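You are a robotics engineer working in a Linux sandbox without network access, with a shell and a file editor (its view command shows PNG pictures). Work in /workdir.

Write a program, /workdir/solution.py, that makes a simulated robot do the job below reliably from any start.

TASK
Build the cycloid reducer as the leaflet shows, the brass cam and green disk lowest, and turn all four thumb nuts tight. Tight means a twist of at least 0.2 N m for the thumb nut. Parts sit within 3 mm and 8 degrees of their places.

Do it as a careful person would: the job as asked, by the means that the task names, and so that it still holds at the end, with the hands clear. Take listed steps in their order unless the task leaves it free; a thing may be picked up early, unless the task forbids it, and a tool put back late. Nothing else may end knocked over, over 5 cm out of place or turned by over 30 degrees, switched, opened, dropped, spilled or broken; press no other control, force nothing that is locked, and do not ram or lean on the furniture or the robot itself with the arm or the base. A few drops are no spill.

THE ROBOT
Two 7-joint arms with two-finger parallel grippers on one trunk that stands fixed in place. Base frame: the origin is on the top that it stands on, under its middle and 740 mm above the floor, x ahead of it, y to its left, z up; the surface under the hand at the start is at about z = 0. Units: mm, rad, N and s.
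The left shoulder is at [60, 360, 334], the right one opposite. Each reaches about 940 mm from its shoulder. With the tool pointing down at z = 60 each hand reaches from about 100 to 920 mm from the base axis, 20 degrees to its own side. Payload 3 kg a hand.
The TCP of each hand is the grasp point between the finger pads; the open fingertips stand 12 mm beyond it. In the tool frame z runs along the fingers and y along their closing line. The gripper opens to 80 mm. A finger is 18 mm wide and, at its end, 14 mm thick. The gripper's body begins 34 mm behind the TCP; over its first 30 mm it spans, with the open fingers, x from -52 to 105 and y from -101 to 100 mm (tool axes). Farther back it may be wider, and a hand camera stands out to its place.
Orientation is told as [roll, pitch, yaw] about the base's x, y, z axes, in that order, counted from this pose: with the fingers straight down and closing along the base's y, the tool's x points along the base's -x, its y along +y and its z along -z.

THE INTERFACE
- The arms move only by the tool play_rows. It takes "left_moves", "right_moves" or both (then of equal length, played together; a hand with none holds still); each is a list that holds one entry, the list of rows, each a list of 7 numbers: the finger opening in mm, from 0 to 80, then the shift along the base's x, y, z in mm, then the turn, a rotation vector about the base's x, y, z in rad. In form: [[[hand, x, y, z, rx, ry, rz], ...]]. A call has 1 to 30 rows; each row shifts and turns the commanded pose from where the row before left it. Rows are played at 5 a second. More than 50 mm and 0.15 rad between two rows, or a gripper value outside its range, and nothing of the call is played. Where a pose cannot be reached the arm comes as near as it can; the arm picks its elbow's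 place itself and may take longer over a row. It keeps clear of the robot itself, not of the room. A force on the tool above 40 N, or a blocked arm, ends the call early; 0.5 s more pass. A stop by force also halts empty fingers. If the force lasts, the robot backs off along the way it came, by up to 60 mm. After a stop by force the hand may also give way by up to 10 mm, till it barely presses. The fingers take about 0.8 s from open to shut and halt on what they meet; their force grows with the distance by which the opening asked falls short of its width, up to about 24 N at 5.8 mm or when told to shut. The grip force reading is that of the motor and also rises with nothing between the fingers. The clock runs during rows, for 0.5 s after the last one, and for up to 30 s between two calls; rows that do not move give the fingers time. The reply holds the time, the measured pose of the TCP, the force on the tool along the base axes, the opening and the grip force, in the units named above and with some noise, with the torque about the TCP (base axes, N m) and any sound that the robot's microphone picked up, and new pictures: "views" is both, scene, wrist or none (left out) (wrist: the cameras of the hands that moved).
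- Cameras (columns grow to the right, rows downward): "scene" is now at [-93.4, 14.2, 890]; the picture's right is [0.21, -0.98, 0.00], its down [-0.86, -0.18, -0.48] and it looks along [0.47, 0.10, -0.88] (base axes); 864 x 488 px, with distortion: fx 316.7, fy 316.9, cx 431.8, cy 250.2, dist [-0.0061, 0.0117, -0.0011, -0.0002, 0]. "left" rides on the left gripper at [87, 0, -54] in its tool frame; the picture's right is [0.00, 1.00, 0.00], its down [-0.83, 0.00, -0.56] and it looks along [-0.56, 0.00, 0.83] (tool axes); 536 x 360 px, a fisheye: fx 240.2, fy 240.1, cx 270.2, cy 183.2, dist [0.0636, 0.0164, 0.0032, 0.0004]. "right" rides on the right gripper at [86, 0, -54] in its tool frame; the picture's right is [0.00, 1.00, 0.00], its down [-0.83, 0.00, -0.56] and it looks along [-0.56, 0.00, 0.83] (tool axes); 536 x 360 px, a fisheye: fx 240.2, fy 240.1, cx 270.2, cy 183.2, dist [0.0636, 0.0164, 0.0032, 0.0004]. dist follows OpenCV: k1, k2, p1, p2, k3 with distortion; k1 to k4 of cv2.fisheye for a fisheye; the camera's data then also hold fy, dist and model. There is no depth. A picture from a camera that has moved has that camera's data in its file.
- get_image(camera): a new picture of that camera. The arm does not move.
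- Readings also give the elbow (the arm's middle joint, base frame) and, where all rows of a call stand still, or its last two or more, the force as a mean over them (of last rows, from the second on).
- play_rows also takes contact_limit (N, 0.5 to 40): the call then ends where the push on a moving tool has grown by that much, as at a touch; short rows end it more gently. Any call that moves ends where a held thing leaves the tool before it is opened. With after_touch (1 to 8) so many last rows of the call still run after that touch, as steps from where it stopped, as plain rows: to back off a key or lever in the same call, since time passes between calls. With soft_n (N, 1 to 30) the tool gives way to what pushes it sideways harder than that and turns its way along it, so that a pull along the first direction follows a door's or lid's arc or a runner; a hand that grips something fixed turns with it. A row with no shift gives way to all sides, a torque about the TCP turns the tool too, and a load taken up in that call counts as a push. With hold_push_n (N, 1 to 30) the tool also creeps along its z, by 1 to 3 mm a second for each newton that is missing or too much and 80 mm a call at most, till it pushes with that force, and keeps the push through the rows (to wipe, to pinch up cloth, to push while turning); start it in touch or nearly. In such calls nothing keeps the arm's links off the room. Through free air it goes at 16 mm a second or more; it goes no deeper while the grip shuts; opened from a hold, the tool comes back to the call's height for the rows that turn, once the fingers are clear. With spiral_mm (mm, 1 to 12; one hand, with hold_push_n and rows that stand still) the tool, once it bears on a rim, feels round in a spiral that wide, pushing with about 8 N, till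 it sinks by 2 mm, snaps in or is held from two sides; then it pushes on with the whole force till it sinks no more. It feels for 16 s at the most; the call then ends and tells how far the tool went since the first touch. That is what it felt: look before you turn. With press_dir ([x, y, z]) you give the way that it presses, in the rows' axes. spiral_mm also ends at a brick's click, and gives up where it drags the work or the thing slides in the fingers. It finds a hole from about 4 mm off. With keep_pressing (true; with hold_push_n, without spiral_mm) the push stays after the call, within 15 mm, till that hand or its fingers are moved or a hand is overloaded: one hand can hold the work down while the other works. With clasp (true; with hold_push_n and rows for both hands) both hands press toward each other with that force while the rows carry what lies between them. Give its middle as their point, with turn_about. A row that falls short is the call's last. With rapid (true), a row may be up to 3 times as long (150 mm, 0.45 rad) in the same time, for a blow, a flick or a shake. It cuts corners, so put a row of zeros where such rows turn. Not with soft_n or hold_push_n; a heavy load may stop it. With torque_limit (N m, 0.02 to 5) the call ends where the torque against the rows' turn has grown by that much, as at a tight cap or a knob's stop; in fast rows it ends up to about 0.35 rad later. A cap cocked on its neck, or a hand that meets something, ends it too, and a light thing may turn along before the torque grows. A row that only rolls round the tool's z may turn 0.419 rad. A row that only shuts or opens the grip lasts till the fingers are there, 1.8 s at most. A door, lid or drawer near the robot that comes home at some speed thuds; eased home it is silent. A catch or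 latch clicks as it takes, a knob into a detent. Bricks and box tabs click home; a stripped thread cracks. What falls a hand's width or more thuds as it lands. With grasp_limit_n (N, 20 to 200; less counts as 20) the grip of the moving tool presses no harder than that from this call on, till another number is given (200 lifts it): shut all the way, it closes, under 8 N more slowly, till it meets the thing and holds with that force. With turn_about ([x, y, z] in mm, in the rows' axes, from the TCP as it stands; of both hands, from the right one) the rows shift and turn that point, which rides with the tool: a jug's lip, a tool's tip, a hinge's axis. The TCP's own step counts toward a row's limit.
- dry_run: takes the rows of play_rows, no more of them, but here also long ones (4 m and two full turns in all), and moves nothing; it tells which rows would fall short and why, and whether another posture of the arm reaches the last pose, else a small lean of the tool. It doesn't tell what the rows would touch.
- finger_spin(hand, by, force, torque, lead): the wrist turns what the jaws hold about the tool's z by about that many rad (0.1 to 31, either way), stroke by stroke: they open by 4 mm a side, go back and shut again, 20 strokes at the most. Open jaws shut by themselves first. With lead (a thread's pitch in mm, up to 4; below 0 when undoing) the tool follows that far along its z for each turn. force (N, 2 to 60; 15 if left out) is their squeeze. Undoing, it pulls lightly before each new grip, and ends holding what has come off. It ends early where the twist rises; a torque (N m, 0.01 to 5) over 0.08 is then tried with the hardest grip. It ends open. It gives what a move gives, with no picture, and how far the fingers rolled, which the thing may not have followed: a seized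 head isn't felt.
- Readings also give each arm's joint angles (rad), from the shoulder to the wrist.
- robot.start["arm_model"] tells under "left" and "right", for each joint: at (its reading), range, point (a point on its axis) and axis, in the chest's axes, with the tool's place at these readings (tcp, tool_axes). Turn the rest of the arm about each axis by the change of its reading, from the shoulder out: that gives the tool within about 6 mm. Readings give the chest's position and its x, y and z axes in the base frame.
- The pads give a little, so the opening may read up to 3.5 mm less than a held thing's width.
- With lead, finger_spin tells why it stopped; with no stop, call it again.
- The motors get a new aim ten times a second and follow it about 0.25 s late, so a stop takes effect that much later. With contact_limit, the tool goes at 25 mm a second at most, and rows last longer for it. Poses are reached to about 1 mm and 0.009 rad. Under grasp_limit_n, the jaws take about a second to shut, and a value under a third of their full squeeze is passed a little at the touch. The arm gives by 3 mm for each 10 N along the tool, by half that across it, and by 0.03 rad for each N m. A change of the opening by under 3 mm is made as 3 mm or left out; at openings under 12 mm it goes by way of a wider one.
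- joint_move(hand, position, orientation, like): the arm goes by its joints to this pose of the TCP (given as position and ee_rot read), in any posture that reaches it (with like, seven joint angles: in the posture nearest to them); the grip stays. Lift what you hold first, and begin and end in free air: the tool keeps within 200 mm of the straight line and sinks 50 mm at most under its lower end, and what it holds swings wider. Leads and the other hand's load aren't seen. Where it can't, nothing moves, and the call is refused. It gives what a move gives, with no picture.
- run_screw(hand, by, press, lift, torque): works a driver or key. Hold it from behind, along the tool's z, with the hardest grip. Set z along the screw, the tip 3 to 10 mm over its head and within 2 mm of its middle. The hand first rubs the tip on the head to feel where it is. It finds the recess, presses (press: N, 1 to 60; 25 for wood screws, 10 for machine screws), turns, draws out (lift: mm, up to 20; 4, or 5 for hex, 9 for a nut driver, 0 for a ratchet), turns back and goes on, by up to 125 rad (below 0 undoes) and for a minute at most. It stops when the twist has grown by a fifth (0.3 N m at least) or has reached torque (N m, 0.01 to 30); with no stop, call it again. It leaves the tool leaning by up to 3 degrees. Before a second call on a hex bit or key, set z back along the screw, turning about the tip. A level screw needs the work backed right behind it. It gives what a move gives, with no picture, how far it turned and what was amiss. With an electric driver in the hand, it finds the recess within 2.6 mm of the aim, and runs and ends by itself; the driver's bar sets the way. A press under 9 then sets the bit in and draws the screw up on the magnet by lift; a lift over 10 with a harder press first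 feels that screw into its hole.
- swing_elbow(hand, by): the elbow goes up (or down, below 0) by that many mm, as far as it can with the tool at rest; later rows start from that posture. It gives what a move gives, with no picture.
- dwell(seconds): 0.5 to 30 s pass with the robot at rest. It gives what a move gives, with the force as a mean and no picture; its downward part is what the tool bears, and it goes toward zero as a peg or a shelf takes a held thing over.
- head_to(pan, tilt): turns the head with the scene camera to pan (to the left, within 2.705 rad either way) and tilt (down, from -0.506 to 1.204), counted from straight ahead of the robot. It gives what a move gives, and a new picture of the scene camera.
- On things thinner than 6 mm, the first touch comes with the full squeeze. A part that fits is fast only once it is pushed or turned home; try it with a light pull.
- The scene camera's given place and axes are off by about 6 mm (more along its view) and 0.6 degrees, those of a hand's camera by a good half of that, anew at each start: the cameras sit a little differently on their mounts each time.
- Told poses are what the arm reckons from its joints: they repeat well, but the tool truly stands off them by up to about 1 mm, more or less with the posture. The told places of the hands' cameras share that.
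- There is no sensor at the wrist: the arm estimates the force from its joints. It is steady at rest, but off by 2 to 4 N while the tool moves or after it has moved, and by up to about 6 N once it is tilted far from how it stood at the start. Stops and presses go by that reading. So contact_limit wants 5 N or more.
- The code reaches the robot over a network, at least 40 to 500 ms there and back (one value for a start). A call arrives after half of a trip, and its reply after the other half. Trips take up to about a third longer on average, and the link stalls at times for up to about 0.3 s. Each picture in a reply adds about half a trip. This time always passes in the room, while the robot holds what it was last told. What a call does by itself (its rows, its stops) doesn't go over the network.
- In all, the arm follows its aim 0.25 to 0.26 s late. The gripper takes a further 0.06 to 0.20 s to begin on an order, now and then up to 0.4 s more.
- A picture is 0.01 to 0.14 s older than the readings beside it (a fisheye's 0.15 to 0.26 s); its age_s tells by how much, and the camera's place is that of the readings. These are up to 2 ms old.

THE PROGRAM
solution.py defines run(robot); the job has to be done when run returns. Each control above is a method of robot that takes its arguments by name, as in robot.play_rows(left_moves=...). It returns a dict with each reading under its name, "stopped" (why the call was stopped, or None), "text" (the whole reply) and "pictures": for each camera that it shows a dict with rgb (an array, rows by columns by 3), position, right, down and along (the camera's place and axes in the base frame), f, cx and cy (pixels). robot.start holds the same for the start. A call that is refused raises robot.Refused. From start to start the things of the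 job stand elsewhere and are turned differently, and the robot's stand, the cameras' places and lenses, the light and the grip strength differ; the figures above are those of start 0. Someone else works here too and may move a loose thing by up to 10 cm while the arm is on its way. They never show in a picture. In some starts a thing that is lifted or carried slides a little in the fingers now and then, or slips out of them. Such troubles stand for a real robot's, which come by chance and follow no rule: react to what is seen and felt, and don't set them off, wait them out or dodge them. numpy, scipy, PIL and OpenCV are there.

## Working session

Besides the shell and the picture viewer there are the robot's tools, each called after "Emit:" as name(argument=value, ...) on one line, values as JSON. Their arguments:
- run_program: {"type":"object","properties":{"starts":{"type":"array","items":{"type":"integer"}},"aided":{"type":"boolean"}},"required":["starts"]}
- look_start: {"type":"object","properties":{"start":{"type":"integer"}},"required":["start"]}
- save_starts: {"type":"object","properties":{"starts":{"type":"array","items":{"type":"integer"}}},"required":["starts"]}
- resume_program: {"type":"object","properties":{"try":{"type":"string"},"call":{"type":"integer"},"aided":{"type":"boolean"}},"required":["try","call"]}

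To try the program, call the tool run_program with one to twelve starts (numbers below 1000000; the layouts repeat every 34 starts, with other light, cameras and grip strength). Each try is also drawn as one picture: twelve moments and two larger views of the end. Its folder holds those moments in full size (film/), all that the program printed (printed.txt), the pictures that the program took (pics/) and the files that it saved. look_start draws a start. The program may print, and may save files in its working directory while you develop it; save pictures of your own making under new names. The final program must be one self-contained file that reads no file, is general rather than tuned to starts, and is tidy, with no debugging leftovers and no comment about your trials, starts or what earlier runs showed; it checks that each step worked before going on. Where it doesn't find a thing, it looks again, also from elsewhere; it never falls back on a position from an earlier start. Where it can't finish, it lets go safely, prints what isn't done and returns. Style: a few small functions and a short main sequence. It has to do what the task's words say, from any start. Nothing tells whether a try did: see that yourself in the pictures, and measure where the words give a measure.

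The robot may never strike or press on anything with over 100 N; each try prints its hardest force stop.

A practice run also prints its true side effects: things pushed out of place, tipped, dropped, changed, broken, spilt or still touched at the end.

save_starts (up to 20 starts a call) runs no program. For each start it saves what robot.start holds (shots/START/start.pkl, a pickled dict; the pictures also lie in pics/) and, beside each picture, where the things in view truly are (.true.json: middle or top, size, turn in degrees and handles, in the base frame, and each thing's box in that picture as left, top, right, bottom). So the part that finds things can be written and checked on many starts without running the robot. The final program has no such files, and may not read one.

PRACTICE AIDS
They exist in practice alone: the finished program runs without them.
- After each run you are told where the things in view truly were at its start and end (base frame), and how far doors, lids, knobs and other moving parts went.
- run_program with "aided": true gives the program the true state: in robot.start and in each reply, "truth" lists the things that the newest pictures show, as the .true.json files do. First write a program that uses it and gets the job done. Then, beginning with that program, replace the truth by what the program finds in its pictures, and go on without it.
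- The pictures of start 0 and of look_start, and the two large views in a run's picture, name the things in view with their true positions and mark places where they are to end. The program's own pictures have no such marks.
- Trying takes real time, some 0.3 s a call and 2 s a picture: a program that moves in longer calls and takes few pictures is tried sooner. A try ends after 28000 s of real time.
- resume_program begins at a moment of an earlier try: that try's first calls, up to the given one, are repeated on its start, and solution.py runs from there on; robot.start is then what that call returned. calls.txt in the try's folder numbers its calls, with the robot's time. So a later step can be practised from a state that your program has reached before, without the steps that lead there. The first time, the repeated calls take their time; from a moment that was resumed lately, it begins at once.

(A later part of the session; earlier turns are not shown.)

```bash
cd /workdir/dev; cat p2_vision.py
```

```text
# ---------------------------------------------------------------- fitting shapes to pictures

FREE = 3, 3, 3, 0.1, 0.1, 0.1  # how far a guess may be off for a thing that does not lie flat


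def camera_pose(picture):
    T = np.eye(4)
    T[:3] = np.column_stack([picture[key] for key in ("right", "down", "along", "position")])
    return T


def slope_products(tones):
    """The products xx, xy and yy of the image's slopes, summed over the colours."""
    dx, dy = (cv2.Sobel(tones, cv2.CV_32F, *d, scale=0.125) for d in ((1, 0), (0, 1)))
    return cv2.merge([cv2.transform(a * b, np.ones((1, 3))) for a, b in ((dx, dx), (dx, dy), (dy, dy))])


def painted(rgb, paint):
    """Where the colours lie within the paint's range."""
    hue, saturation, brightness = cv2.split(cv2.cvtColor(np.maximum(rgb, 0), cv2.COLOR_RGB2HSV))
    return (((hue - paint[0]) % 360 <= paint[1] - paint[0]) & (paint[2] <= saturation) & (saturation <= paint[3])
            & (paint[4] <= brightness) & (brightness <= paint[5]))


class View:
    """A picture and its camera; for a hand camera also the hand, its pose and its opening."""

    def __init__(self, picture, hand=None):
        self.picture, self.hand, self.told = picture, hand, camera_pose(picture)
        rgb = np.array(picture["rgb"], np.float32)
        rgb *= np.clip(110 / np.median(np.r_[rgb[painted(rgb, TABLE), 0], 110]), 0.6, 1.6)
        self.tones = np.sqrt(rgb + 8)
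        if hand:
            self.tool, self.width = self.told @ inv(hand.told_mount), hand.width

    @property
    def pose(self):
        return self.tool @ self.hand.mount if self.hand else self.told

    def in_hand(self):
        """This view with the tool frame in place of the robot's."""
        view = copy(self)
        view.tool = np.eye(4)
        return view

    def project(self, points):
        p, k = self.picture, self.picture["dist"]
        x, y, z = np.moveaxis(apply(inv(self.pose), points), -1, 0)
        off_axis = np.hypot(x, y) + 1e-9
        if p["model"] == "fisheye":
            angle = np.arctan2(off_axis, z)
            scale = angle * np.polyval([*k[::-1], 1], angle ** 2) / off_axis
        else:
            z = np.maximum(z, 1.0)
            scale = np.polyval([k[1], k[0], 1], (off_axis / z) ** 2) / z
        return np.stack([p["f"] * x * scale + p["cx"], p["fy"] * y * scale + p["cy"]], -1)

    def shows(self, points, things=()):
        """Which points lie in the picture, hidden neither by the hand nor by the things."""
        uv, (rows, columns) = self.project(points), self.tones.shape[:2]
        seen = ((uv > 4) & (uv < (columns - 5, rows - 5))).all(1)
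        if self.hand:
            seen &= norm(uv - (self.picture["cx"], self.picture["cy"]), axis=1) < 0.52 * columns
            eye = self.hand.mount[:3, 3]
            rays = apply(inv(self.tool), points) - eye + 1e-9
            for low, high in hand_boxes(self.width)[:7]:
                a, b = (low - 0.7 - eye) / rays, (high + 0.7 - eye) / rays
                enter = np.minimum(a, b).max(1)
                seen &= ~((enter < np.maximum(a, b).min(1)) & (enter > 0) & (enter < 1))
        for thing in things:
            near = seen & (self.off_sight(points, thing) < np.hypot(thing.shape.radius, thing.shape.height / 2))
            if near.any():
                seen[near] = ~self.hidden(points[near], thing.shape, thing.pose)
        return seen

    def off_sight(self, points, thing):
        """How far the middle of the thing lies from the lines of sight through the points."""
        rays = points - self.pose[:3, 3]
        return norm(np.cross(rays, thing.middle - self.pose[:3, 3]), axis=-1) / norm(rays, axis=-1)

    def share(self, thing, others):
        """The share of the thing that lies open to this view."""
        return self.shows(thing.points[::1 + len(thing.shape.surface) // 60], others).mean()

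    def hidden(self, points, shape, T):
        return shape.hides(apply(inv(T), points), apply(inv(T), self.pose[:3, 3]))

    def edges(self, shape, T, others=()):
        """The shape's visible edge points and tangents, in its own frame."""
        points, tangents = shape.edges(apply(inv(T), self.pose[:3, 3]))
        seen = self.shows(apply(T, points), others) & ~self.hidden(apply(T, points), shape, T)
        return points[seen], tangents[seen]

    def normals(self, points, tangents, T):
        uv = self.project(apply(T, points))
        along = self.project(apply(T, points + 0.05 * tangents)) - uv
        return uv, along[:, ::-1] * (1, -1) / (norm(along, axis=1, keepdims=True) + 1e-9)


def sample(image, uv):
    uv = np.asarray(uv, np.float32)
    return cv2.remap(image, uv[..., 0], uv[..., 1], cv2.INTER_LINEAR)


def nearest_edges(view, uv, normal, reach):
    """For each point the offset (pixels) along its normal to the likeliest edge, and that edge's contrast."""
    offsets = np.arange(-reach - 1.5, reach + 1.6, 0.5)
    lines = uv[:, None] + offsets[:, None] * normal[:, None]
    along = (normal[:, ::-1] * (1, -1))[:, None]
    profile = sum(sample(view.tones, lines + k * along) for k in (-1, 0, 1)) / 3
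    contrast = norm(profile[:, 2:] - profile[:, :-2], axis=-1)
    before, here, after = contrast[:, :-2], contrast[:, 1:-1], contrast[:, 2:]
    merit = (here > before) * (here >= after) * np.sqrt(here) * np.exp(-0.5 * (offsets[2:-2] / reach) ** 2)
    best = np.arange(len(uv)), merit.argmax(1)
    a, b, c = before[best], here[best], after[best]
    return offsets[2:-2][best[1]] + 0.25 * (a - c) / np.minimum(a - 2 * b + c, -1e-6), b * (merit[best] > 0)


def edge_terms(view, points, tangents, T, reach):
    """Normal equations for the step of T that lays the edges on the picture's, and which edges match already."""
    if len(points) == 0:
        return np.zeros((6, 6)), np.zeros(6), np.zeros(0, bool)
    uv, normal = view.normals(points, tangents, T)
    offset, contrast = nearest_edges(view, uv, normal, reach)
    slope = np.stack([((view.project(apply(T, points + d)) - uv) * normal).sum(1) for d in np.eye(3) * 0.01], 1) / 0.01
    jacobian = np.c_[slope, np.cross(points, slope)]
    weight = np.clip(contrast - 0.2, 0, 1) / (1 + (offset / (0.4 * reach)) ** 2) ** 2
    return jacobian.T @ (jacobian * weight[:, None]), jacobian.T @ (weight * offset), \
        (abs(offset) < 0.9) & (contrast > 0.3)


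def fit(shape, guess, views, spread, others=(), reaches=(4, 3, 2, 1.5, 1.5)):
    """The pose near guess (within spread: three shifts, three turns) that fits the views, and the matching share."""
    T, stiffness = guess, 1 / np.square(spread)
    for reach in reaches:
        terms = [edge_terms(view, *view.edges(shape, T, others), T, reach) for view in views]
        pull = sum(t[1] for t in terms) - stiffness * step_of(inv(guess) @ T)
        T = T @ motion(np.linalg.solve(sum(t[0] for t in terms) + np.diag(stiffness), pull))
    matches = np.concatenate([t[2] for t in terms])
    return T, matches.sum() / max(len(matches), 25)


@lru_cache(3)
def blurred_slopes(view, blur):
    return cv2.GaussianBlur(slope_products(view.tones), (0, 0), blur)


def edge_support(view, points, tangents, poses, blur):
    """For each of the poses, how strongly the picture shows edges where these would lie (0 to 1)."""
    if len(points) == 0:
        return np.zeros(len(poses))
    if len(poses) > 500:
        return np.concatenate([edge_support(view, points, tangents, poses[k:k + 500], blur) for k in range(0, len(poses), 500)])
    thin = 1 + len(points) // 400
    points, tangents, poses = points[::thin], tangents[::thin], np.asarray(poses)
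    uv, ahead = (view.project(each(poses, p)) for p in (points, points + 0.05 * tangents))
    tx, ty = np.moveaxis(ahead - uv, -1, 0)
    xx, xy, yy = np.moveaxis(sample(blurred_slopes(view, blur), uv), -1, 0)
    across = (xx * ty * ty - 2 * xy * tx * ty + yy * tx * tx) / (tx * tx + ty * ty + 1e-12)
    return ((2 * across - xx - yy) / (xx + yy + 0.15)).mean(1)


def best_pose(shape, poses, views, others=(), blur=1.0):
    """Of poses that lie close together, the one whose edges the views support most."""
    middle = poses[len(poses) // 2]
    support = sum(edge_support(view, *view.edges(shape, middle, others), poses, blur) for view in views)
    return poses[int(np.argmax(support))]


def best_of(shape, poses, views, others=()):
    """Of poses in which different edges show, the one whose edges the views support most."""
    def support(T, view):
        points, tangents = view.edges(shape, T, others)
        return edge_support(view, points, tangents, [T], 0.8)[0] * len(points)
    return max(poses, key=lambda T: sum(support(T, view) for view in views))


def tilted_pose(kind, middle, tilt, views, others):
    """The pose near a point, and tilted about so much, that fits the views best; and how well it does."""
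    shape, random = SHAPES[kind], np.random.default_rng(0)
    centre = pose(z=-shape.height / 2)
    masks = [cv2.blur(cv2.dilate(np.float32(painted(view.tones ** 2 - 8, PAINTS[kind])), np.ones((9, 9))), (5, 5)) for view in views]

    def shifted(T, span, blur):
        poses, support = np.tile(T @ centre, (125, 1, 1)), 0
        poses[:, :3, 3] += grid(*[np.linspace(-span, span, 5)] * 3)
        for view, mask in zip(views, masks):
            points, tangents = (part[::1 + len(part) // 100] for part in view.edges(shape, T @ centre, others))
            if len(points):
                support += edge_support(view, points, tangents, poses, blur) + sample(mask, view.project(each(poses, points))).mean(1) / 2
        return np.max(support), poses[np.argmax(support)] @ inv(centre)

    poses = [pose(*middle, yaw, tilt) @ pose(yaw=random.uniform(-pi, pi)) for yaw in np.linspace(-pi, pi, 36)]
    for span, blur, turn in ((10, 3, 0.08), (5, 2, 0.12), (2.5, 1.5, 0.07)):
        poses = [T @ motion(random.normal(0, (0, 0, 0, turn, turn, turn * 40 / shape.radius))) for T in poses for _ in range(3)]
        poses = [T for _, T in sorted((shifted(T, span, blur) for T in poses), key=lambda found: -found[0])[:12]]
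    return max((fit(shape, T @ centre, views, FREE, others) for T in poses[:4]), key=lambda found: found[1])


def nearby(T, shift, shift_step, turn=0.0, turn_step=1.0):
    """Poses round T: shifted along its x and y, turned about its z."""
    shifts, turns = (np.linspace(-a, a, 2 * int(round(a / b)) + 1) for a, b in ((shift, shift_step), (turn, turn_step)))
    return [T @ pose(x, y, 0, yaw) for x, y, yaw in grid(shifts, shifts, turns)]


def pad_edges(width):
    """Points and tangents of the finger pads' clear edges, in the tool frame."""
    corners = np.array([(8.9, 0.5, 10.3), (8.9, 9.2, 10.3), (8.9, 9.4, -4.7), (8.9, 8.2, -4.9), (-8.9, 8.4, -4.7),
                        (-8.9, 0.3, -4.6)]) + (0, width / 2, 0)
    shares = np.linspace(0.15, 0.85, 12)[:, None]
    sides = [(corners[k] * (1, s, 1), corners[k + 1] * (1, s, 1)) for k in (0, 1, 3, 4) for s in (1, -1)]
    return (np.vstack([a + shares * (b - a) for a, b in sides]),
            np.vstack([np.tile((b - a) / norm(b - a), (len(shares), 1)) for a, b in sides]))


# ---------------------------------------------------------------- finding things on the table

class Chart:
    """Pictures laid on level planes over the table, the nearest one counting most."""

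    def __init__(self, views, things, cell):
        self.views, self.things, self.cell, self.planes = views, things, cell, {}
        eyes = np.array([view.pose[:2, 3] for view in views])
        corners = np.clip([eyes.min(0) - 500, eyes.max(0) + 500], (-90, -1000), (850, 1000)).T
        self.xs, self.ys = (a + cell * np.arange((b - a) / cell // 5 * 5) for a, b in corners)

    def plane(self, z):
        """The colours at this height, and the edges there as cosine and sine of their doubled direction."""
        if z not in self.planes:
            xs, ys, size = self.xs[2::5], self.ys[2::5], (len(self.ys), len(self.xs))
            points, total = grid(xs, ys, [z]), np.full((*size[::-1], 6), 1e-9, np.float32)
            for view in self.views:
                distance = norm(points - view.pose[:3, 3], axis=1)
                weight = (distance < 2.1 * view.pose[2, 3]) * (300 / np.maximum(distance, 250)) ** 4
                weight[weight > 0] *= view.shows(points[weight > 0], self.things)
                weight = cv2.GaussianBlur(np.float32(weight).reshape(len(xs), -1), (3, 3), 0.5) ** 2 / (weight.max() + 1e-9)
                tones = sample(view.tones, cv2.resize(np.float32(view.project(points)).reshape(len(xs), -1, 2), size))
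                yy, xy, xx = cv2.split(cv2.GaussianBlur(slope_products(tones), (0, 0), 0.8))
                layers = cv2.merge([tones, (xx - yy) / (xx + yy + 0.08), 2 * xy / (xx + yy + 0.08), np.ones_like(xx)])
                total += cv2.resize(weight, size)[..., None] * layers
            self.planes[z] = np.float16(total[..., :5] / total[..., 5:])
        return np.float32(self.planes[z][..., :3]) ** 2 - 8, *np.float32(np.moveaxis(self.planes[z][..., 3:], 2, 0))

    def likely(self, shape, paint, floor=0, lenience=0):
        """Scores and poses at which the outline and the paint of the shape's face show, the likeliest first."""
        (colours, cosines, sines), figure = self.plane(round((floor + shape.face.top) / 3) * 3), shape.face.figure
        inside, half = np.float32(painted(colours, paint)), int(shape.radius / self.cell) + 2
        offsets, score, yaws = self.cell * grid(*[np.arange(-half, half + 1)] * 2), 0 * inside, 0 * inside
        for yaw in shape.turns(3 / shape.radius):
            turn = pose(yaw=yaw)[:2, :2]
            xy, normal = (part @ turn.T for part in outline(figure, shape.radius)[:2])
            kernels = np.zeros((3, 2 * half + 1, 2 * half + 1), np.float32)
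            np.add.at(kernels[:2], (slice(None), *(np.round(xy / self.cell).astype(int) + half).T),
                      np.array([normal[:, 0] ** 2 - normal[:, 1] ** 2, 2 * normal.prod(1)]) / len(xy))
            kernels[2].flat = unit(figure(*(offsets @ turn).T) < -1) ** 2
            a, b, share = (cv2.filter2D(image, -1, kernel, borderType=cv2.BORDER_CONSTANT)
                           for image, kernel in zip((cosines, sines, inside), kernels))
            yaws[(a + b + lenience) * share > score] = yaw
            score = np.maximum(score, (a + b + lenience) * share)
        peaks = sorted(np.argwhere((score == maximum_filter(score, 9)) & (score > 0.2)), key=lambda at: -score[tuple(at)])
        return [(score[i, j], pose(self.xs[i], self.ys[j], 0, yaws[i, j])) for i, j in peaks]

    def table_edges(self):
        """The x of the table's far edge and the y of its right edge."""
        patches = label(cv2.blur(np.float32(painted(self.plane(6)[0], TABLE)), (7, 7)) > 0.8)[0]
        i, j = np.nonzero(patches == 1 + np.bincount(patches.ravel())[1:].argmax())
        return self.xs[i.max()] + 3 * self.cell, self.ys[j.min()] - 3 * self.cell


def best_views(views, thing, others, count=3):
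    """The nearest views that show most of the thing."""
    merit = [view.share(thing, others) / norm(view.pose[:3, 3] - thing.pose[:3, 3]) for view in views]
    return [views[k] for k in np.argsort(merit)[::-1][:count] if merit[k] >= 0.5 * max(merit)]
```

```bash
cd /workdir/dev; cat p3_hand.py p4_plan.py
```

```text
# ---------------------------------------------------------------- moving

def rows_along(poses, width, pace):
    """Rows that lead through the poses, each at most pace mm long."""
    rows = []
    for A, B in zip(poses, poses[1:]):
        step = step_between(A, B)
        count = int(max(1, np.ceil(norm(step[:3]) / pace), np.ceil(norm(step[3:]) / 0.14)))
        rows += [[float(width), *(step / count).tolist()]] * count
    return rows


class Hand:
    """One arm with its gripper and camera. `goal` is its commanded pose, `load` what it holds, in the tool frame."""

    def __init__(self, robot, side):
        self.robot, self.side, self.reading, self.aim = robot, side, robot.start, 80.0
        self.load, self.load_views = None, []
        self.model = robot.start["arm_model"][side]
        self.model_tool = pose(*np.add(self.model["tcp"], robot.start["chest position"]))
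        self.model_tool[:3, :3] = np.transpose(self.model["tool_axes"])
        self.told_mount = inv(self.model_tool) @ camera_pose(robot.start["pictures"][side])
        self.mount, self.goal = self.told_mount.copy(), self.tool
        self.axis_points = np.add(self.model["point"], robot.start["chest position"])
        self.shoulder = self.axis_points[0, :2]
        self.easy_twist = -np.mean(self.model["range"][6]) * round(np.dot(self.model["axis"][6], self.model_tool[:3, 2]))
        self.home = pose(500, self.shoulder[1], 560) @ DOWN

    @property
    def tool(self):
        return pose(*self.read("position"), *self.read("ee_rot")[::-1]) @ DOWN

    @property
    def width(self):
        return self.read("gripper_width")

    @property
    def askew(self):
        """How far the elbow is from its place over the line from shoulder to wrist."""
        return norm(self.read("elbow") - arm_line(self, self.tool)[0][-1])

    def read(self, name):
        return self.reading[f"{self.side}_{name}"]

    def play(self, rows, **options):
        """Plays the rows; tells why they were stopped, if they were."""
        for first in range(0, len(rows), 30):
            self.reading = self.robot.play_rows(**{f"{self.side}_moves": [rows[first:first + 30]]}, **options)
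            stopped = self.reading["stopped"]
            if self.load and (self.width < 5 or "left the tool" in (stopped or "")):
                self.goal, self.load = self.tool, None
                raise Failed("the part slipped out of the fingers")
            if stopped:
                return stopped
        return None

    def rest(self, count):
        return [[float(self.aim), 0, 0, 0, 0, 0, 0]] * count

    def move(self, *poses, pace=40.0):
        """Moves through the poses in free air."""
        stopped = self.play(rows_along([self.goal, *poses], self.aim, pace) + self.rest(1))
        error = step_between(poses[-1], self.tool)
        if stopped or norm(error[:3]) > 5 or norm(error[3:]) > 0.05:
            self.goal = self.tool
            raise Failed(f"the {self.side} hand did not get to its place")
        self.goal = poses[-1]

    def feel_to(self, goal, pace, force):
        """Moves straight to the goal, or until it touches something; tells whether it got there."""
        line = unit(step_between(self.goal, goal)[:3])
        stopped = self.play(rows_along([self.goal, goal], self.aim, pace) + self.rest(1), contact_limit=force)
        error = step_between(goal, self.tool)[:3]
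        if "row's line" in (stopped or ""):
            self.goal = pose(*line * (line @ error)) @ goal
        else:
            self.goal = self.tool if stopped or norm(error) > 5 else goal
        return norm(error) < 2.5

    def press_in(self, force):
        """Pushes down and feels round for the hole."""
        self.play(self.rest(2), hold_push_n=force, spiral_mm=2, press_dir=[0, 0, -1])
        self.goal = self.tool

    def grip(self, width):
        self.aim = width
        self.play(self.rest(4))

    def spin(self, angle, torque):
        """Screws on what is between the fingers; tells whether the twist rose to the torque."""
        self.reading = self.robot.finger_spin(hand=self.side, by=float(angle), force=15, torque=torque, lead=NUT_PITCH)
        self.goal = self.tool
        return "torque" in (self.reading["stopped"] or "")

    def look(self):
        self.play(self.rest(2), views="wrist")
        return View(self.reading["pictures"][self.side], self)

    def reaches(self, poses):
        """Asks the robot whether the arm could follow these poses."""
        poses = [self.goal, *poses[::-1][::1 + len(poses) // 28][::-1]]
        rows = [[float(self.aim), *step_between(A, B).tolist()] for A, B in zip(poses, poses[1:])]
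        return "fall short" not in self.robot.dry_run(**{f"{self.side}_moves": [rows]})["text"]

    def tool_at(self, joints):
        T = np.eye(4)
        for angle, point, axis in zip(joints - self.model["at"], self.axis_points, self.model["axis"]):
            T = T @ motion(np.r_[point, np.multiply(angle, axis)]) @ pose(*-point)
        return T @ self.model_tool

    def shift_joints(self, tool, like):
        """Goes by the joints to the tool pose, in the posture nearest to `like`; tells whether that went well."""
        turns = Rotation.from_matrix((tool @ DOWN)[:3, :3]).as_euler("xyz")
        with suppress(self.robot.Refused):
            self.reading = self.robot.joint_move(hand=self.side, position=tool[:3, 3].tolist(), orientation=turns.tolist(),
                                                 like=like.tolist())
            self.goal = self.tool
            return not self.reading["stopped"]
        return False

    def easier(self, joints, tool, limit):
        """The joints, within the limit of the given ones, that reach the tool pose with elbow and wrist least askew."""
        low, high = np.clip([joints - limit, joints + limit], *np.transpose(self.model["range"]))
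        return least_squares(lambda q: np.r_[step_between(self.tool_at(q), tool) * (0.1, 0.1, 0.1, 30, 30, 30), q[2], q[4] / 2],
                             np.clip(joints, low, high), bounds=(low, high)).x

    def straighten(self):
        """Brings an elbow that has wandered sideways back over the line from shoulder to wrist, little by little."""
        if self.askew > 150:
            with suppress(self.robot.Refused):
                self.reading = self.robot.swing_elbow(hand=self.side, by=200)
        tool, before = self.tool, np.inf
        for least in (0.25, 0.1, 0.1, 0.1, 0.1, 0.1):
            joints = np.array(self.read("joint angles"))
            better = self.easier(joints, tool, 0.45)
            if min(abs(better - joints).max(), abs(joints - before).max()) < least or not self.shift_joints(tool, better):
                return
            before = joints

    def unwind(self):
        """Goes up as far as it can and then home by the joints, whatever the posture."""
        self.play(rows_along([self.goal, raised(self.goal, max(0, 400 - self.goal[2, 3]))], self.aim, 30), contact_limit=15)
        self.goal = self.tool
        if self.goal[2, 3] > 200:
            self.shift_joints(self.home, self.easier(np.array(self.model["at"]), self.home, 3))


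def calibrate(hand, views, base):
    """Finds how the camera truly sits on the hand from its pads and views of the base; gives the base's pose."""
    shifts = [pose(*shift) for shift in grid(*[np.linspace(-10, 10, 17)] * 3)]
    support = sum(edge_support(v, *pad_edges(v.width), v.tool @ shifts, 1.5) for v in views[:2])
    hand.mount = inv(shifts[int(np.argmax(support))]) @ hand.mount
    sightings = []
    for view in views:
        base = best_pose(BASE, nearby(base, 12, 2, 0.09, 0.03), [view], blur=2)
        found, match = fit(BASE, base, [view], (5, 5, 5, 0.03, 0.03, 0.05), reaches=(7, 6, 5, 4, 3, 2, 1.5, 1.5))
        if match > 0.6:
            sightings.append((view.tool, inv(view.pose) @ found))
    if len(sightings) < 2:
        raise Failed("the base is not seen clearly")
    for reach in (5, 3, 2, 2):
        terms = [edge_terms(v, *pad_edges(v.width), v.tool, reach) for v in views]
        stiffness = np.mean([t[0] for t in terms], 0) + 0.01 * np.eye(6)
        by_pads = np.linalg.solve(stiffness, np.mean([t[1] for t in terms], 0))

        def errors(x):
            mount, placed = inv(motion(x[:6])) @ hand.mount, base @ pose(*x[6:])
            steps = [step_of(inv(placed) @ tool @ mount @ seen) for tool, seen in sightings]
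            return np.r_[np.ravel(steps / np.array([0.4, 0.4, 0.4, 0.0015, 0.0015, 0.001])),
                         np.linalg.cholesky(stiffness).T @ (x[:6] - by_pads)]

        x = least_squares(errors, np.zeros(10), loss="soft_l1", x_scale="jac").x
        hand.mount, base = inv(motion(x[:6])) @ hand.mount, base @ pose(*x[6:])
    return base


# ---------------------------------------------------------------- keeping clear

def polar(hand, tool):
    """A tool pose as radius, bearing and height about the arm's foot, the wrist's twist and the lean."""
    x, y = tool[:2, 3] - hand.shoulder
    bearing = np.arctan2(y, x)
    R = np.array([[cos(bearing), sin(bearing), 0], [-sin(bearing), cos(bearing), 0], [0, 0, 1]]) @ (tool @ DOWN)[:3, :3]
    twist = np.arctan2(R[1, 0] - R[0, 1], R[0, 0] + R[1, 1]) - hand.easy_twist
    lean = np.array([-R[1, 2], R[0, 2]]) / np.sinc(np.arccos(min(R[2, 2], 1)) / pi)
    return np.array([np.hypot(x, y), bearing, tool[2, 3], wrap(twist), *lean])


def from_polar(hand, radius, bearing, z, twist, lean_x=0.0, lean_y=0.0):
    return (pose(*hand.shoulder, yaw=bearing) @ motion(np.array([radius, 0, z, lean_x, lean_y, 0]))
            @ pose(yaw=twist + hand.easy_twist) @ DOWN)


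def arm_line(hand, tool):
    """Points along the arm from the top of the hand to the elbow, and how far the wrist is from the shoulder."""
    shoulder, top = np.array([*hand.shoulder, 334]), tool[:3, 3] - 207 * tool[:3, 2]
    inward = (shoulder - top) * (1, 1, 0)
    wrist = top + 88 * unit(inward - (inward @ tool[:3, 2]) * tool[:3, 2])
    stretch, ahead = norm(wrist - shoulder), unit(wrist - shoulder)
    along = np.clip((327 ** 2 - 393 ** 2 + stretch ** 2) / (2 * stretch), -327, 327)
    elbow = shoulder + along * ahead + np.sqrt(327 ** 2 - along ** 2) * unit((0, 0, 1) - ahead[2] * ahead)
    return np.vstack([top, np.linspace(wrist, elbow, 6)]), stretch


def above(hand, tool, height, back=0):
    """The pose so much higher and back along the tool; also farther out where the elbow would else fold too far."""
    tool, outward = raised(tool, height) @ pose(z=-back), pose(*2 * unit(tool[:2, 3] - hand.shoulder))
    while arm_line(hand, tool)[1] < 250:
        tool = outward @ tool
    return tool


def viewpoint(hand, target, distance, twist, lean):
    """The tool pose from which the hand's camera looks at the target point."""
    turned = from_polar(hand, 0, np.arctan2(*(target[:2] - hand.shoulder)[::-1]), 0, twist, 0, lean)
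    return pose(*(target - apply(turned @ hand.mount, np.array([0, 0, distance])))) @ turned


def extent(boxes, tool):
    """The least and the greatest coordinates of each of the boxes that ride on the tool."""
    reach = boxes[:, :, None] * tool[:3, :3]
    return reach.min(1).sum(-1) + tool[:3, 3], reach.max(1).sum(-1) + tool[:3, 3]


NEAR, FAR = 25, 90  # how far back along the tool the hand stops to look on its way to a part


class Room:
    """What the arms keep clear of: things, the table, and the walls beyond it (at an x) and to its right (at a y)."""

    def __init__(self, things, walls):
        self.points, self.walls = np.vstack([thing.points for thing in things]), walls
        self.tall = cKDTree(self.points[self.points[:, 2] > 60])

    def clearance(self, hand, tool, boxes):
        """The least distance (up to 20) of the arm and of the boxes in the tool frame from anything."""
        (low, high), arm = extent(boxes, tool), arm_line(hand, tool)[0]
        if low[:, 2].min() < 0.5:
            return low[:, 2].min()
        least = min(20, low[6:, 2].min(), arm[:, 2].min() - 65, self.tall.query(arm, distance_upper_bound=80)[0].min() - 55,
                    self.walls[0] - max(high[:, 0].max(), arm[:, 0].max() + 70),
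                    min(low[:, 1].min(), arm[:, 1].min() - 70) - self.walls[1])
        local = (self.points - tool[:3, 3]) @ tool[:3, :3]
        local = local[((local > boxes[:, 0].min(0) - 20) & (local < boxes[:, 1].max(0) + 20)).all(1)][:, None]
        beyond = np.maximum(boxes[:, 0] - local, local - boxes[:, 1])
        return (norm(np.maximum(beyond, 0), axis=2) + np.minimum(beyond.max(2), 0)).min(initial=least)

    def strain(self, hand, tool, boxes, rise=0):
        """How awkward it is to come in along the tool and then down by `rise` to the pose; infinite if impossible."""
        arms, stretches = zip(*(arm_line(hand, raised(tool, height)) for height in (0, rise)))
        twist, sideways = abs(polar(hand, tool)[3:5])
        bend = (unit(arms[0][1] - arms[0][-1]) - tool[:3, 2])[:2] @ unit(tool[:2, 3] - hand.shoulder)  # of the wrist
        if min(stretches) < 243 or max(stretches) > 705 or twist > 2.6 or bend < 0.05:
            return np.inf
        room = self.clearance(hand, tool, boxes)
        for back in (0, NEAR, 55, FAR) if rise else ():
            room = room if room < 1 else min(room, self.clearance(hand, above(hand, tool, rise, back), boxes))
        if room < 1:
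            return np.inf
        sight = np.linspace(apply(above(hand, tool, rise, NEAR), hand.mount[:3, 3]), tool[:3, 3], 40)[:28]
        blind = self.tall.query(sight, distance_upper_bound=9)[0].min() < 5
        cramp = max(0, 7 - room) + 3 / room + max(0, 300 - min(stretches), max(stretches) - 620) / 20
        return cramp + twist / 2 + 10 * max(0, twist - 2.3, 0.3 - bend) + 3 * sideways + 5 * blind

    def is_free(self, hand, tool):
        """Tells whether the hand and its load have plenty of room at this pose."""
        boxes = hand_boxes(max(hand.aim, hand.width), 0)
        if hand.load:
            boxes = np.vstack([boxes, [(hand.load.points.min(0), hand.load.points.max(0))]])
        return self.clearance(hand, tool, boxes) > 14

    def route(self, hand, goal):
        """Poses that lead round the arm's foot to the goal, higher up or farther ahead where something is in the way."""
        ways_out = [[T] + [above(hand, T, 0, back) for back in range(15, 121, 15)] for T in (hand.goal, goal)]
        doors = [next((T for T in way if self.is_free(hand, T)), way[0]) for way in ways_out]
        ends = np.array([polar(hand, T) for T in doors])
        count = int(np.max(abs(ends[1] - ends[0]) / (45, 45 / ends[:, 0].max(), 45, 0.13, 0.13, 0.13))) + 2
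        for bulge in (0, 60, 120, 200):
            way = [pose(bulge * sin(pi * k / (count - 1))) @ from_polar(hand, *place)
                   for k, place in enumerate(np.linspace(*ends, count))]
            lifts = [next((lift for lift in range(0, 300, 15) if self.is_free(hand, above(hand, T, lift))), None) for T in way]
            if None not in lifts[1:-1]:
                lifts = maximum_filter([lift or 0 for lift in lifts], 3)
                way = [doors[0], *(above(hand, T, lift) for T, lift in zip(way, lifts)), doors[1], goal]
                return [B for A, B in zip([hand.goal] + way, way) if norm(step_between(A, B)) > 1e-3] or [goal]
        return None


# ---------------------------------------------------------------- grips and seats

# Where the jaws close (in the part's frame), how they may lean, how far down the part they reach, its width there,
# their opening, and how far off their middle they begin, so that one of them drags the part out of a corner.
Grip = namedtuple("Grip", "sites pitches depth width opening drag", defaults=(0,))
KEYED = ("brass cam", "steel cam", "flange")  # round to grip, but not to seat
LEANS, MORE_LEANS = (0, 0.25, -0.25, 0.5, 0.7, 0.9), np.arange(-0.48, 1.0, 0.12)
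STEEP_LEANS = -0.6, -0.72, -0.84, 1.1, 1.25, 1.4, 1.6  # for a part that has fallen on its side


def dragging(sites, depth, width):
    return [Grip(sites, MORE_LEANS, depth, width, 80, side * (36 - width / 2)) for side in (1, -1)]


def round_grips(kind, depth, width):
    sites = [pose(yaw=yaw) for yaw in np.arange(0, SHAPES[kind].period or 0.1, 0.2)]
    cramped = [pose(yaw=yaw) @ pose(shift) for yaw in (0, 0.1) for shift in (0, 3, -3, 5.5, -5.5)]
    return [Grip(sites, LEANS, depth, width, width + 13), Grip(cramped, MORE_LEANS, depth, width, width + 8),
            *dragging(cramped[:3] + cramped[5:8], depth, width), Grip(cramped, STEEP_LEANS, min(depth, 14), width, width + 13)]


def wall_grips(lobe):
    """One finger in a disk's bore, the other on a lobe of its rim."""
    sites = [pose(yaw=lobe) @ pose(30.6, yaw=yaw) for yaw in (pi / 2, -pi / 2)]
    return [Grip(sites, (0,), 4, 36, 46), Grip(sites, (0.4, -0.4, 0.55, 0.7, 0.85), 7, 36.3, 46)]


# The first grip of a kind is for seating it; the others get it out of cramped places.
GRIPS = {
    "roller": round_grips("roller", 14, 18),
    "lying roller": [Grip([pose(3)], (0.87, 0.8), 16.5, 18, 31),  # leans enough to stand it up
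                     Grip([pose(3)], (0, 0.3, -0.3, 0.6), 16.5, 18, 31),
                     Grip([pose(x) for x in (0, 4, -4)], MORE_LEANS, 13.5, 18, 28),
                     Grip([pose(yaw=pi / 2)], MORE_LEANS, 14, 22, 32),
                     *dragging([pose(x) for x in (0, 4, -4)], 13.5, 18), *dragging([pose(yaw=pi / 2)], 14, 22)],
    "brass cam": round_grips("brass cam", 6.5, 30), "steel cam": round_grips("steel cam", 6.5, 30),
    "green disk": wall_grips(LOBE / 2), "yellow disk": wall_grips(0),
    "flange": [*round_grips("flange", 18, 40),  # the last one is by its rim, for when its pins point up
               Grip([pose(0, 0, 49.5, yaw, pi) for yaw in np.arange(0, LOBE, 0.2)], LEANS, 25, 74, 80)],
    "bearing": round_grips("bearing", 9, 52),
    "cover": [Grip([pose(53), pose(53, yaw=pi)], (0, 0.25, -0.25, 0.5), 6, 17, 24)],
    "nut": round_grips("nut", 9.5, 26),
}


def hold(kind, site, pitch, depth):
    """The part's pose in the tool frame when the hand takes it at the site, leaning by pitch about its closing line."""
    turned = pose(pitch=pitch) @ DOWN
    pad = apply(turned, grid(np.linspace(-9, 9, 19), [0], np.linspace(-5, 12, 18)))
    lowest = pad[:, 2].min()
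    middle = pad[pad[:, 2] < lowest + depth, 0].mean()
    return inv(site @ pose(-middle, 0, SHAPES[kind].height - depth - lowest) @ turned)


# Places in the base's frame; the height above them at which a part is free, the opening that lets it go, and the
# height at which that is done, where the fingers have no room lower down.
Seat = namedtuple("Seat", "places free opening drop", defaults=(0,))
DISK_TURN = pi / 14  # the disks mesh with the rollers at this turn while the brass cam points along -y
NUT_START, NUT_DOWN, NUT_PITCH = 116.5, 110.0, 1.0
TIGHT = 0.2  # N m
SEATS = {
    "roller": Seat([pose(yaw=k * pi / 4) @ pose(RING_RADIUS, 0, PLATE_TOP) for k in range(8)], 25, 25, 2),
    "brass cam": Seat([pose(0, -THROW, PLATE_TOP, -pi / 2)], 20, 40),
    "green disk": Seat([pose(0, -THROW, PLATE_TOP, DISK_TURN)], 25, 42, 14),
    "steel cam": Seat([pose(0, THROW, PLATE_TOP + LAYER, pi / 2)], 14, 38),
    "yellow disk": Seat([pose(0, THROW, PLATE_TOP + LAYER, DISK_TURN)], 16, 42, 6),
    "flange": Seat([pose(0, 0, 80, DISK_TURN)], 24, 52),
    "bearing": Seat([pose(0, 0, 102)], 31, 62),
    "cover": Seat([pose(0, 0, 102.5)], 29, 24),
    "nut": Seat([pose(yaw=(k + 0.5) * pi / 2) @ pose(POST_RADIUS, 0, NUT_START) for k in range(4)], 11, 38),
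}
ORDER = [part for part, seat in SEATS.items() for _ in seat.places]
```

```bash
cd /workdir/dev; head -330 p5_bench.py
```

```text
# ---------------------------------------------------------------- the bench and what lies on it

FURNITURE = Counter(["leaflet", "rack"])
TILTS = {"flange": (0.2, 1.4, 2.1, pi), "roller": (0.2, 1.2, 1.5)}  # at which they are likely to come to rest after a fall
PARTS = Counter(sorted(ORDER, key=lambda part: -SHAPES[part].radius))


class Bench:
    """The two hands and all that is known about the things round them."""

    def __init__(self, robot):
        self.hands = [Hand(robot, side) for side in ("left", "right")]
        self.fixed = [Thing("mast", pose())] + [Thing("arm", pose(*hand.shoulder)) for hand in self.hands]
        self.loose, self.built, self.base, self.walls = [], [], None, (np.inf, -np.inf)
        self.tried, self.refused = [], []  # ways that went wrong, and ways that the arms can't follow
        self.unfound = Counter()

    def things(self, but=None):
        return [thing for thing in self.fixed + self.loose + self.built if thing is not but]

    def room(self, but=None):
        return Room(self.things(but) + [Thing("leeway", pose(*hand.shoulder)) for hand in self.hands], self.walls)

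    def missing(self):
        loads = [hand.load for hand in self.hands if hand.load]
        return FURNITURE + PARTS - Counter(thing.part for thing in self.things() + loads)

    def park(self, hand):
        """Takes the hand home; tells whether it was away."""
        if norm(step_between(hand.goal, hand.home)) < 5:
            return False
        with suppress(Failed):
            self.follow(hand, self.way_to(hand, hand.home) or [])
        self.straighten(hand)
        if norm(step_between(hand.goal, hand.home)) > 5 or hand.askew > 100:
            hand.unwind()
        return True

    def straighten(self, hand):
        if self.room().is_free(hand, hand.goal):
            hand.straighten()

    def way_to(self, hand, goal):
        self.straighten(hand)
        return self.room().route(hand, goal)

    def follow(self, hand, route):
        """Moves along the route; next to the wall in short stages, so that the elbow can't wander into it."""
        stage = 6 if hand.shoulder[1] - self.walls[1] < 300 else 99
        for first in range(0, len(route), stage):
            if first:
                self.straighten(hand)
            hand.move(*route[first:first + stage], pace=49)

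    def route(self, hand, goal, *then):
        """A route to the goal, if the arm can follow it and go on through `then`. Parks the other arm first."""
        self.park(self.hands[hand is self.hands[0]])
        route = self.way_to(hand, goal)
        return route if route and hand.reaches([*route, *then]) else None

    def travel(self, hand, goal):
        route = self.route(hand, goal)
        if not route:
            raise Failed(f"the {hand.side} hand has no way to its place")
        self.follow(hand, route)
        hand.goal = pose(*step_between(goal, hand.tool)[:3] / 4) @ goal  # bleeds off errors in the commanded pose

    def look_at(self, hands, target, distance, twist):
        """A view of the target point, if one of the hands can get there."""
        room, options = self.room(), []
        for hand, lean in product(hands, (0, 0.2, -0.2, 0.4, 0.6)):
            tool = viewpoint(hand, target, distance, twist, lean)
            options.append((room.strain(hand, tool, hand_boxes(80)) + 3 * abs(lean) + hand.goal[2, 3] / 100, hand, tool))
        for cost, hand, tool in sorted(options, key=lambda option: option[0]):
            if cost < np.inf:
                with suppress(Failed):
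                    self.travel(hand, tool)
                    return [hand.look()]
        return []

    def confirm(self, thing, views, least=0.4):
        """Tells whether the views show the thing about where it is believed to be, and corrects its pose."""
        shape, others = thing.shape, self.things(thing)
        guesses = nearby(thing.pose, 4, 1, 4 / shape.radius * bool(shape.period), 1.5 / shape.radius)
        spread = (5, 5, 0.05, 0.001, 0.001, 0.1 if shape.period else 0.001) if thing.flat else FREE
        T, match = fit(shape, best_pose(shape, guesses, views, others), views, spread, others, (3, 2, 1.5, 1.5))
        if match > least:
            thing.pose = T
        return match > least

    def notice(self, views):
        """Corrects the poses of the loose things that the views show well, and finds those that were moved."""
        for thing in list(self.loose):
            clear = [view for view in views if norm(view.pose[:3, 3] - thing.pose[:3, 3]) < 280
                     and view.share(thing, self.things(thing)) > 0.8]
            if clear and not self.confirm(thing, clear, 0.3):
                self.loose.remove(thing)
        self.discover(views, FURNITURE, self.fixed, 3)
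        self.discover(views, PARTS, self.loose, 1.5)

    def discover(self, views, parts, known, cell):
        """Adds those of the parts to `known` that are missing and show in the views."""
        chart = Chart(views, self.things(), cell)
        for floor, part in product((0, 8, PLATE_TOP), parts):
            kinds = [kind for kind in PAINTS if kind.endswith(part) and self.missing()[part]]
            sightings = [(score, Thing(kind, raised(T, floor + 8.5))) for kind in kinds
                         for score, T in chart.likely(SHAPES[kind], PAINTS[kind], floor) if score > 0.5]
            for score, thing in sorted(sightings, key=lambda sighting: -sighting[0]):
                larger = [other for other in self.things() if other.shape.radius > min(thing.shape.radius, 60)]
                thing.pose[2, 3] = max(other.floor(thing.pose) for other in larger)
                if (self.missing()[part] and abs(thing.pose[2, 3] - floor) < 9 and apart(thing.pose, self.base) < 750
                        and not any(other.clashes(thing) for other in self.things())):
                    clear = [view for view in views if thing.shape.radius > 30 or not self.misleads(view, thing)]
                    if clear and self.confirm(thing, best_views(clear, thing, self.things()), max(0.3, 1.02 - score)):
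                        known.append(thing)

    def misleads(self, view, thing):
        """Tells whether the thing would be largely hidden in the view, or show just where a known part does."""
        top = thing.pose[:3, 3] + (0, 0, thing.shape.face.top)
        return view.share(thing, self.things()) < 0.55 or any(view.off_sight(top, other) < min(other.shape.radius + 2, 30)
                                                              for other in self.loose + self.built)

    def search(self, part):
        """Looks for things that have gone missing, first below the hand that worked last, then all over the table."""
        if not any(thing.part == part for thing in self.loose):
            del self.unfound[part]
        last = min((hand.goal[:3, 3] for hand in self.hands), key=lambda place: place[2]) * (1, 1, 0)
        spots = grid((30, 200, 360, 500), self.base[1, 3] + np.linspace(-540, 540, 7), [0])
        traces = []
        for spot in [last, *sorted(spots, key=lambda spot: norm(spot - last))]:
            views = []
            for twist in (0.8, -0.8):
                for view in self.look_at(self.hands, spot, 280, twist) if self.missing() - self.unfound else []:
                    self.notice([view])
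                    views.append(view)
            traces += self.traces(part, views) if views and self.missing()[part] else []
            traces = self.hunt(part, traces, 3 if spot is last else 0)
        self.hunt(part, traces, 6)
        self.unfound = self.missing()

    def traces(self, part, views):
        """Scores and points at which something of the part's colour and roughly its outline shows, and nothing known."""
        chart, known = Chart(views, self.things(), 2), cKDTree(Room(self.things(), self.walls).points)
        sightings = [(score, T[:3, 3] + (0, 0, floor + SHAPES[kind].height / 2))
                     for kind, floor in product(PAINTS, (5, 85, 105)) if kind.endswith(part)
                     for score, T in chart.likely(SHAPES[kind], PAINTS[kind], floor, 0.4)]
        return [(score, spot) for score, spot in sightings if norm(spot[:2] - self.base[:2, 3]) < (750 if spot[2] < 80 else 100)
                and spot[0] < self.walls[0] - 30 and known.query(spot)[0] > 3]

    def hunt(self, part, traces, count):
        """Looks closely at the likeliest traces, as the part may lie tilted or overturned; gives the other traces."""
        for _ in range(count):
            if traces and self.missing()[part]:
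                spot = max(traces, key=lambda trace: trace[0])[1]
                traces = [trace for trace in traces if norm(trace[1] - spot) > 30]
                views = [view for twist in (-1.3, 0, 1.3) for view in self.look_at(self.hands, spot, 200, twist)]
                if len(views) > 1:
                    T, match = max((tilted_pose(part, spot, tilt, views, self.things())
                                    for tilt in TILTS.get(part, (0.1, 0.5, 1.0, 1.5))), key=lambda found: found[1])
                    if match > 0.5 and not any(other.clashes(Thing(part, T)) for other in self.things()):
                        self.loose.append(Thing(part, T))
        return traces


# The left hand's places for a first look round (x, y, yaw, pitch); the right hand's mirror them.
OUTLOOKS = [(440, 400, 1.0, 0.1), (400, 400, 1.57, 0.15), (315, 360, 0, 0.59), (215, 40, -1.25, 0.59),
            (440, 110, 0, 0.4), (440, 360, 0, 0.35)]


def look_round(bench, height):
    views = []
    for hand, (x, y, yaw, pitch) in product(bench.hands, OUTLOOKS):
        side = np.sign(hand.shoulder[1])
        with suppress(Failed):
            bench.travel(hand, above(hand, pose(x, side * y, 0, side * yaw, pitch) @ DOWN, height))
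            views.append(hand.look())
    return views


def measure_base(bench, guess):
    """Goes round the base with each hand, which also calibrates its camera; gives the views."""
    bench.fixed.append(Thing("base", guess))
    try:
        rounds = [sum((bench.look_at([hand], guess[:3, 3] + (0, 0, 85), 165, twist) for twist in (-1.8, -0.6, 0.6, 1.8)), [])
                  for hand in bench.hands[::-1]]
        A, B = (calibrate(hand, views, guess) for hand, views in zip(bench.hands[::-1], rounds))
    finally:
        bench.fixed.pop()
    bench.base = best_of(SHAFT, BASE.equivalents(A @ motion(step_of(inv(A) @ B) / 2)), sum(rounds, []))
    bench.fixed.append(Thing("base", bench.base))
    return sum(rounds, [])


def survey(bench):
    """Finds the walls, the base and all that lies on the table."""
    views = []
    for height in (205, 250, 300):
        views += look_round(bench, height)
        chart = Chart(views, bench.things(), 3)
        far_edge, right_edge = chart.table_edges()
        bench.walls = far_edge + 30, right_edge - 100
        for _, guess in chart.likely(BASE, GREY)[:1]:
            with suppress(Failed):
                return bench.notice(views + measure_base(bench, guess))
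    raise Stuck("the base was not found")


# ---------------------------------------------------------------- choosing how to take and place a part

Way = namedtuple("Way", "cost hand path pose")  # path: the poses of the tool; pose: that of the part at its end
Plan = namedtuple("Plan", "cost picks ends")


def by_cost(ways):
    return sorted(ways, key=lambda way: way.cost)


def count_alike(way, others):
    return sum(other.hand is way.hand and norm(step_between(way.path[-1], other.path[-1]) * (1, 1, 1, 60, 60, 60)) < 12
               for other in others)


def untried(bench, ways):
    """The possible ways by their cost, which grows if they were tried before."""
    ways = [(way, count_alike(way, bench.tried)) for way in ways if way.cost < np.inf]
    return by_cost(way._replace(cost=way.cost + 10 * goes) for way, goes in ways if goes < 2)


def ways_to(bench, room, hand, held, poses, boxes, rise, back=0):
    """The hand's ways of coming from above and behind to one of the poses of a part that is `held` in the tool frame."""
    costs = [(room.strain(hand, T @ inv(held), boxes, rise), T @ inv(held), T) for T in poses]
    return untried(bench, [Way(cost, hand, [above(hand, tool, rise, back), raised(tool, rise), tool], T)
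                           for cost, tool, T in costs if cost < np.inf])


def seatings(bench, part, room, hand, held):
    """The ways of bringing a held part to one of its free seats."""
    seat, pitches, (pitch, roll) = SEATS[part], GRIPS[part][0].pitches, np.arcsin(inv(held)[2, :2])
    if not min(pitches) - 0.12 < pitch < max(pitches) + 0.12 or abs(roll) > 0.12 or held[2, 2] > 0:
        return []
    free = [bench.base @ place for place in seat.places
            if not any(thing.part == part and apart(thing.pose, bench.base @ place) < 10 for thing in bench.built)]
    poses = [raised(T, seat.drop) for place in free for T in SHAPES[part].equivalents(place)]
    return ways_to(bench, room, hand, held, poses, hand_boxes(seat.opening), seat.free + 12 - seat.drop)


def plans_for(bench, thing, grip, purpose=None):
    """Plans for taking a thing with a grip; only those for which purpose(room, hand, held) gives ways to go on, if given."""
    room, boxes, plans = bench.room(thing), hand_boxes(grip.opening, grip.width), []
    for hand, site, pitch in product(bench.hands, grip.sites, grip.pitches):
        held = pose(y=grip.drag) @ hold(thing.kind, site, pitch, grip.depth)
        picks = ways_to(bench, room, hand, held, thing.shape.equivalents(thing.pose), boxes, 10, FAR)
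        ends = purpose(room, hand, held @ thing.shape.turn) if picks and purpose else []
        if ends or picks and not purpose:
            cost = 6 * abs(pitch) + hand.goal[2, 3] / 400 + sum(way.cost for way in picks[:1] + ends[:1])
            plans.append(Plan(cost, picks, ends))
    return by_cost(plans)


def choose(bench, ways):
    """The first of the ways that the robot finds itself able to follow."""
    for way in ways:
        if not count_alike(way, bench.refused):
            if bench.route(way.hand, *way.path):
                return way
            bench.refused.append(way)
    return None


def sweeps(bench, thing, cover):
    """Paths of the cover on which one of its long arms would rake the thing to a roomier place, each with a cost."""
    others = [other for other in bench.things(thing) if other is not cover]
    tree, found = cKDTree(np.vstack([other.points for other in others])), []

    def roominess(shift):
        spot = thing.middle + shift
        return min(190, *(norm(spot[:2] - hand.shoulder) for hand in bench.hands)) + min(30, tree.query(spot)[0])

    for yaw, length in product(np.arange(0, 2 * pi, 0.15), (50, 80, 110)):
        frame = pose(*thing.middle[:2], thing.points[:, 2].min() + 3, yaw)
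        shift, behind = length * frame[:3, 1], apply(inv(frame), thing.points)[:, 1].min() - 13
        if roominess(shift) > roominess(0) + 8 and not any(other.clashes(Thing(thing.kind, pose(*share * shift) @ thing.pose))
                                                           for other in others for share in np.linspace(0.2, 1, 5)):
            for side, tilt in product((0, pi), (0.05, 0.2, 0.35)):
                start = frame @ pose(y=behind, yaw=side) @ pose(14, pitch=tilt) @ pose(-88.8, yaw=pi / 4)
                away, end = pose(*unit(start[:3, 3] - thing.middle) * (40, 40, 0) + (0, 0, 70)), pose(*shift) @ start
                path = [away @ start, raised(start, 30), start, end, raised(end, 30), away @ end]
                if all(tree.query(apply(A, cover.shape.surface) + share * (B - A)[:3, 3])[0].min() > 4.5
                       for A, B in zip(path, path[1:]) for share in np.linspace(0, 1, 6)):
                    found.append((3 * tilt - roominess(shift) / 5, path))
    return sorted(found, key=lambda sweep: sweep[0])[:60]


def rakings(bench, paths, room, hand, held):
    """The ways of taking the held cover along one of the paths."""
    ways = []
    for (cost, path), turn in product(paths, SHAPES["cover"].equivalents(np.eye(4))):
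        tools = [T @ turn @ inv(held) for T in path]
        ways.append(Way(cost + sum(room.strain(hand, tool, hand_boxes(17)) for tool in tools[2:4]), hand, tools, path[2]))
    return untried(bench, ways)


def resting(load):
    """The pose, in the tool frame, of the spot below the load as it is set down: upright if possible, else on its side."""
    leans = [T for T in (pose(pitch=pitch) @ DOWN for pitch in np.arange(-0.6, 1.1, 0.01))
             if (extent(hand_boxes(0), T)[0][:, 2] - apply(T, load.points)[:, 2].min() > [1] * 6 + [6] * 5).all()]
    lean = max(leans or [DOWN], key=lambda T: (T @ load.pose)[2, 2])
    if (lean @ load.pose)[2, 2] < cos(0.55 * np.arctan(2 * load.shape.radius / load.shape.height)):
        lean = min(leans or [DOWN], key=lambda T: abs((T @ load.pose)[2, 2]) + 0.1 * abs(T[0, 2]))
    return inv(lean) @ pose(*apply(lean, load.middle)[:2], apply(lean, load.points)[:, 2].min(), yaw_of(lean @ load.pose))


def free_spots(bench, radius):
    """Roomy places on the table, well apart from each other, first those that both arms reach with ease."""
    spots = grid(np.arange(200, 521, 20), bench.base[1, 3] + np.arange(-400, 401, 20))
    space = cKDTree(bench.room().points[:, :2]).query(spots)[0] - radius
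    reach = np.array([norm(spots - hand.shoulder, axis=1) for hand in bench.hands])
    cost = np.maximum(0, np.maximum(350 - reach, reach - 600)).sum(0) / 10 - np.minimum(space, 50)
    chosen = []
    for k in np.argsort(cost):
        if space[k] > 10 and all(norm(spots[k] - spot) > 70 for spot in chosen):
            chosen.append(spots[k])
    return chosen[:12]


# ---------------------------------------------------------------- the steps

def take(bench, thing, grip, purpose=None):
```

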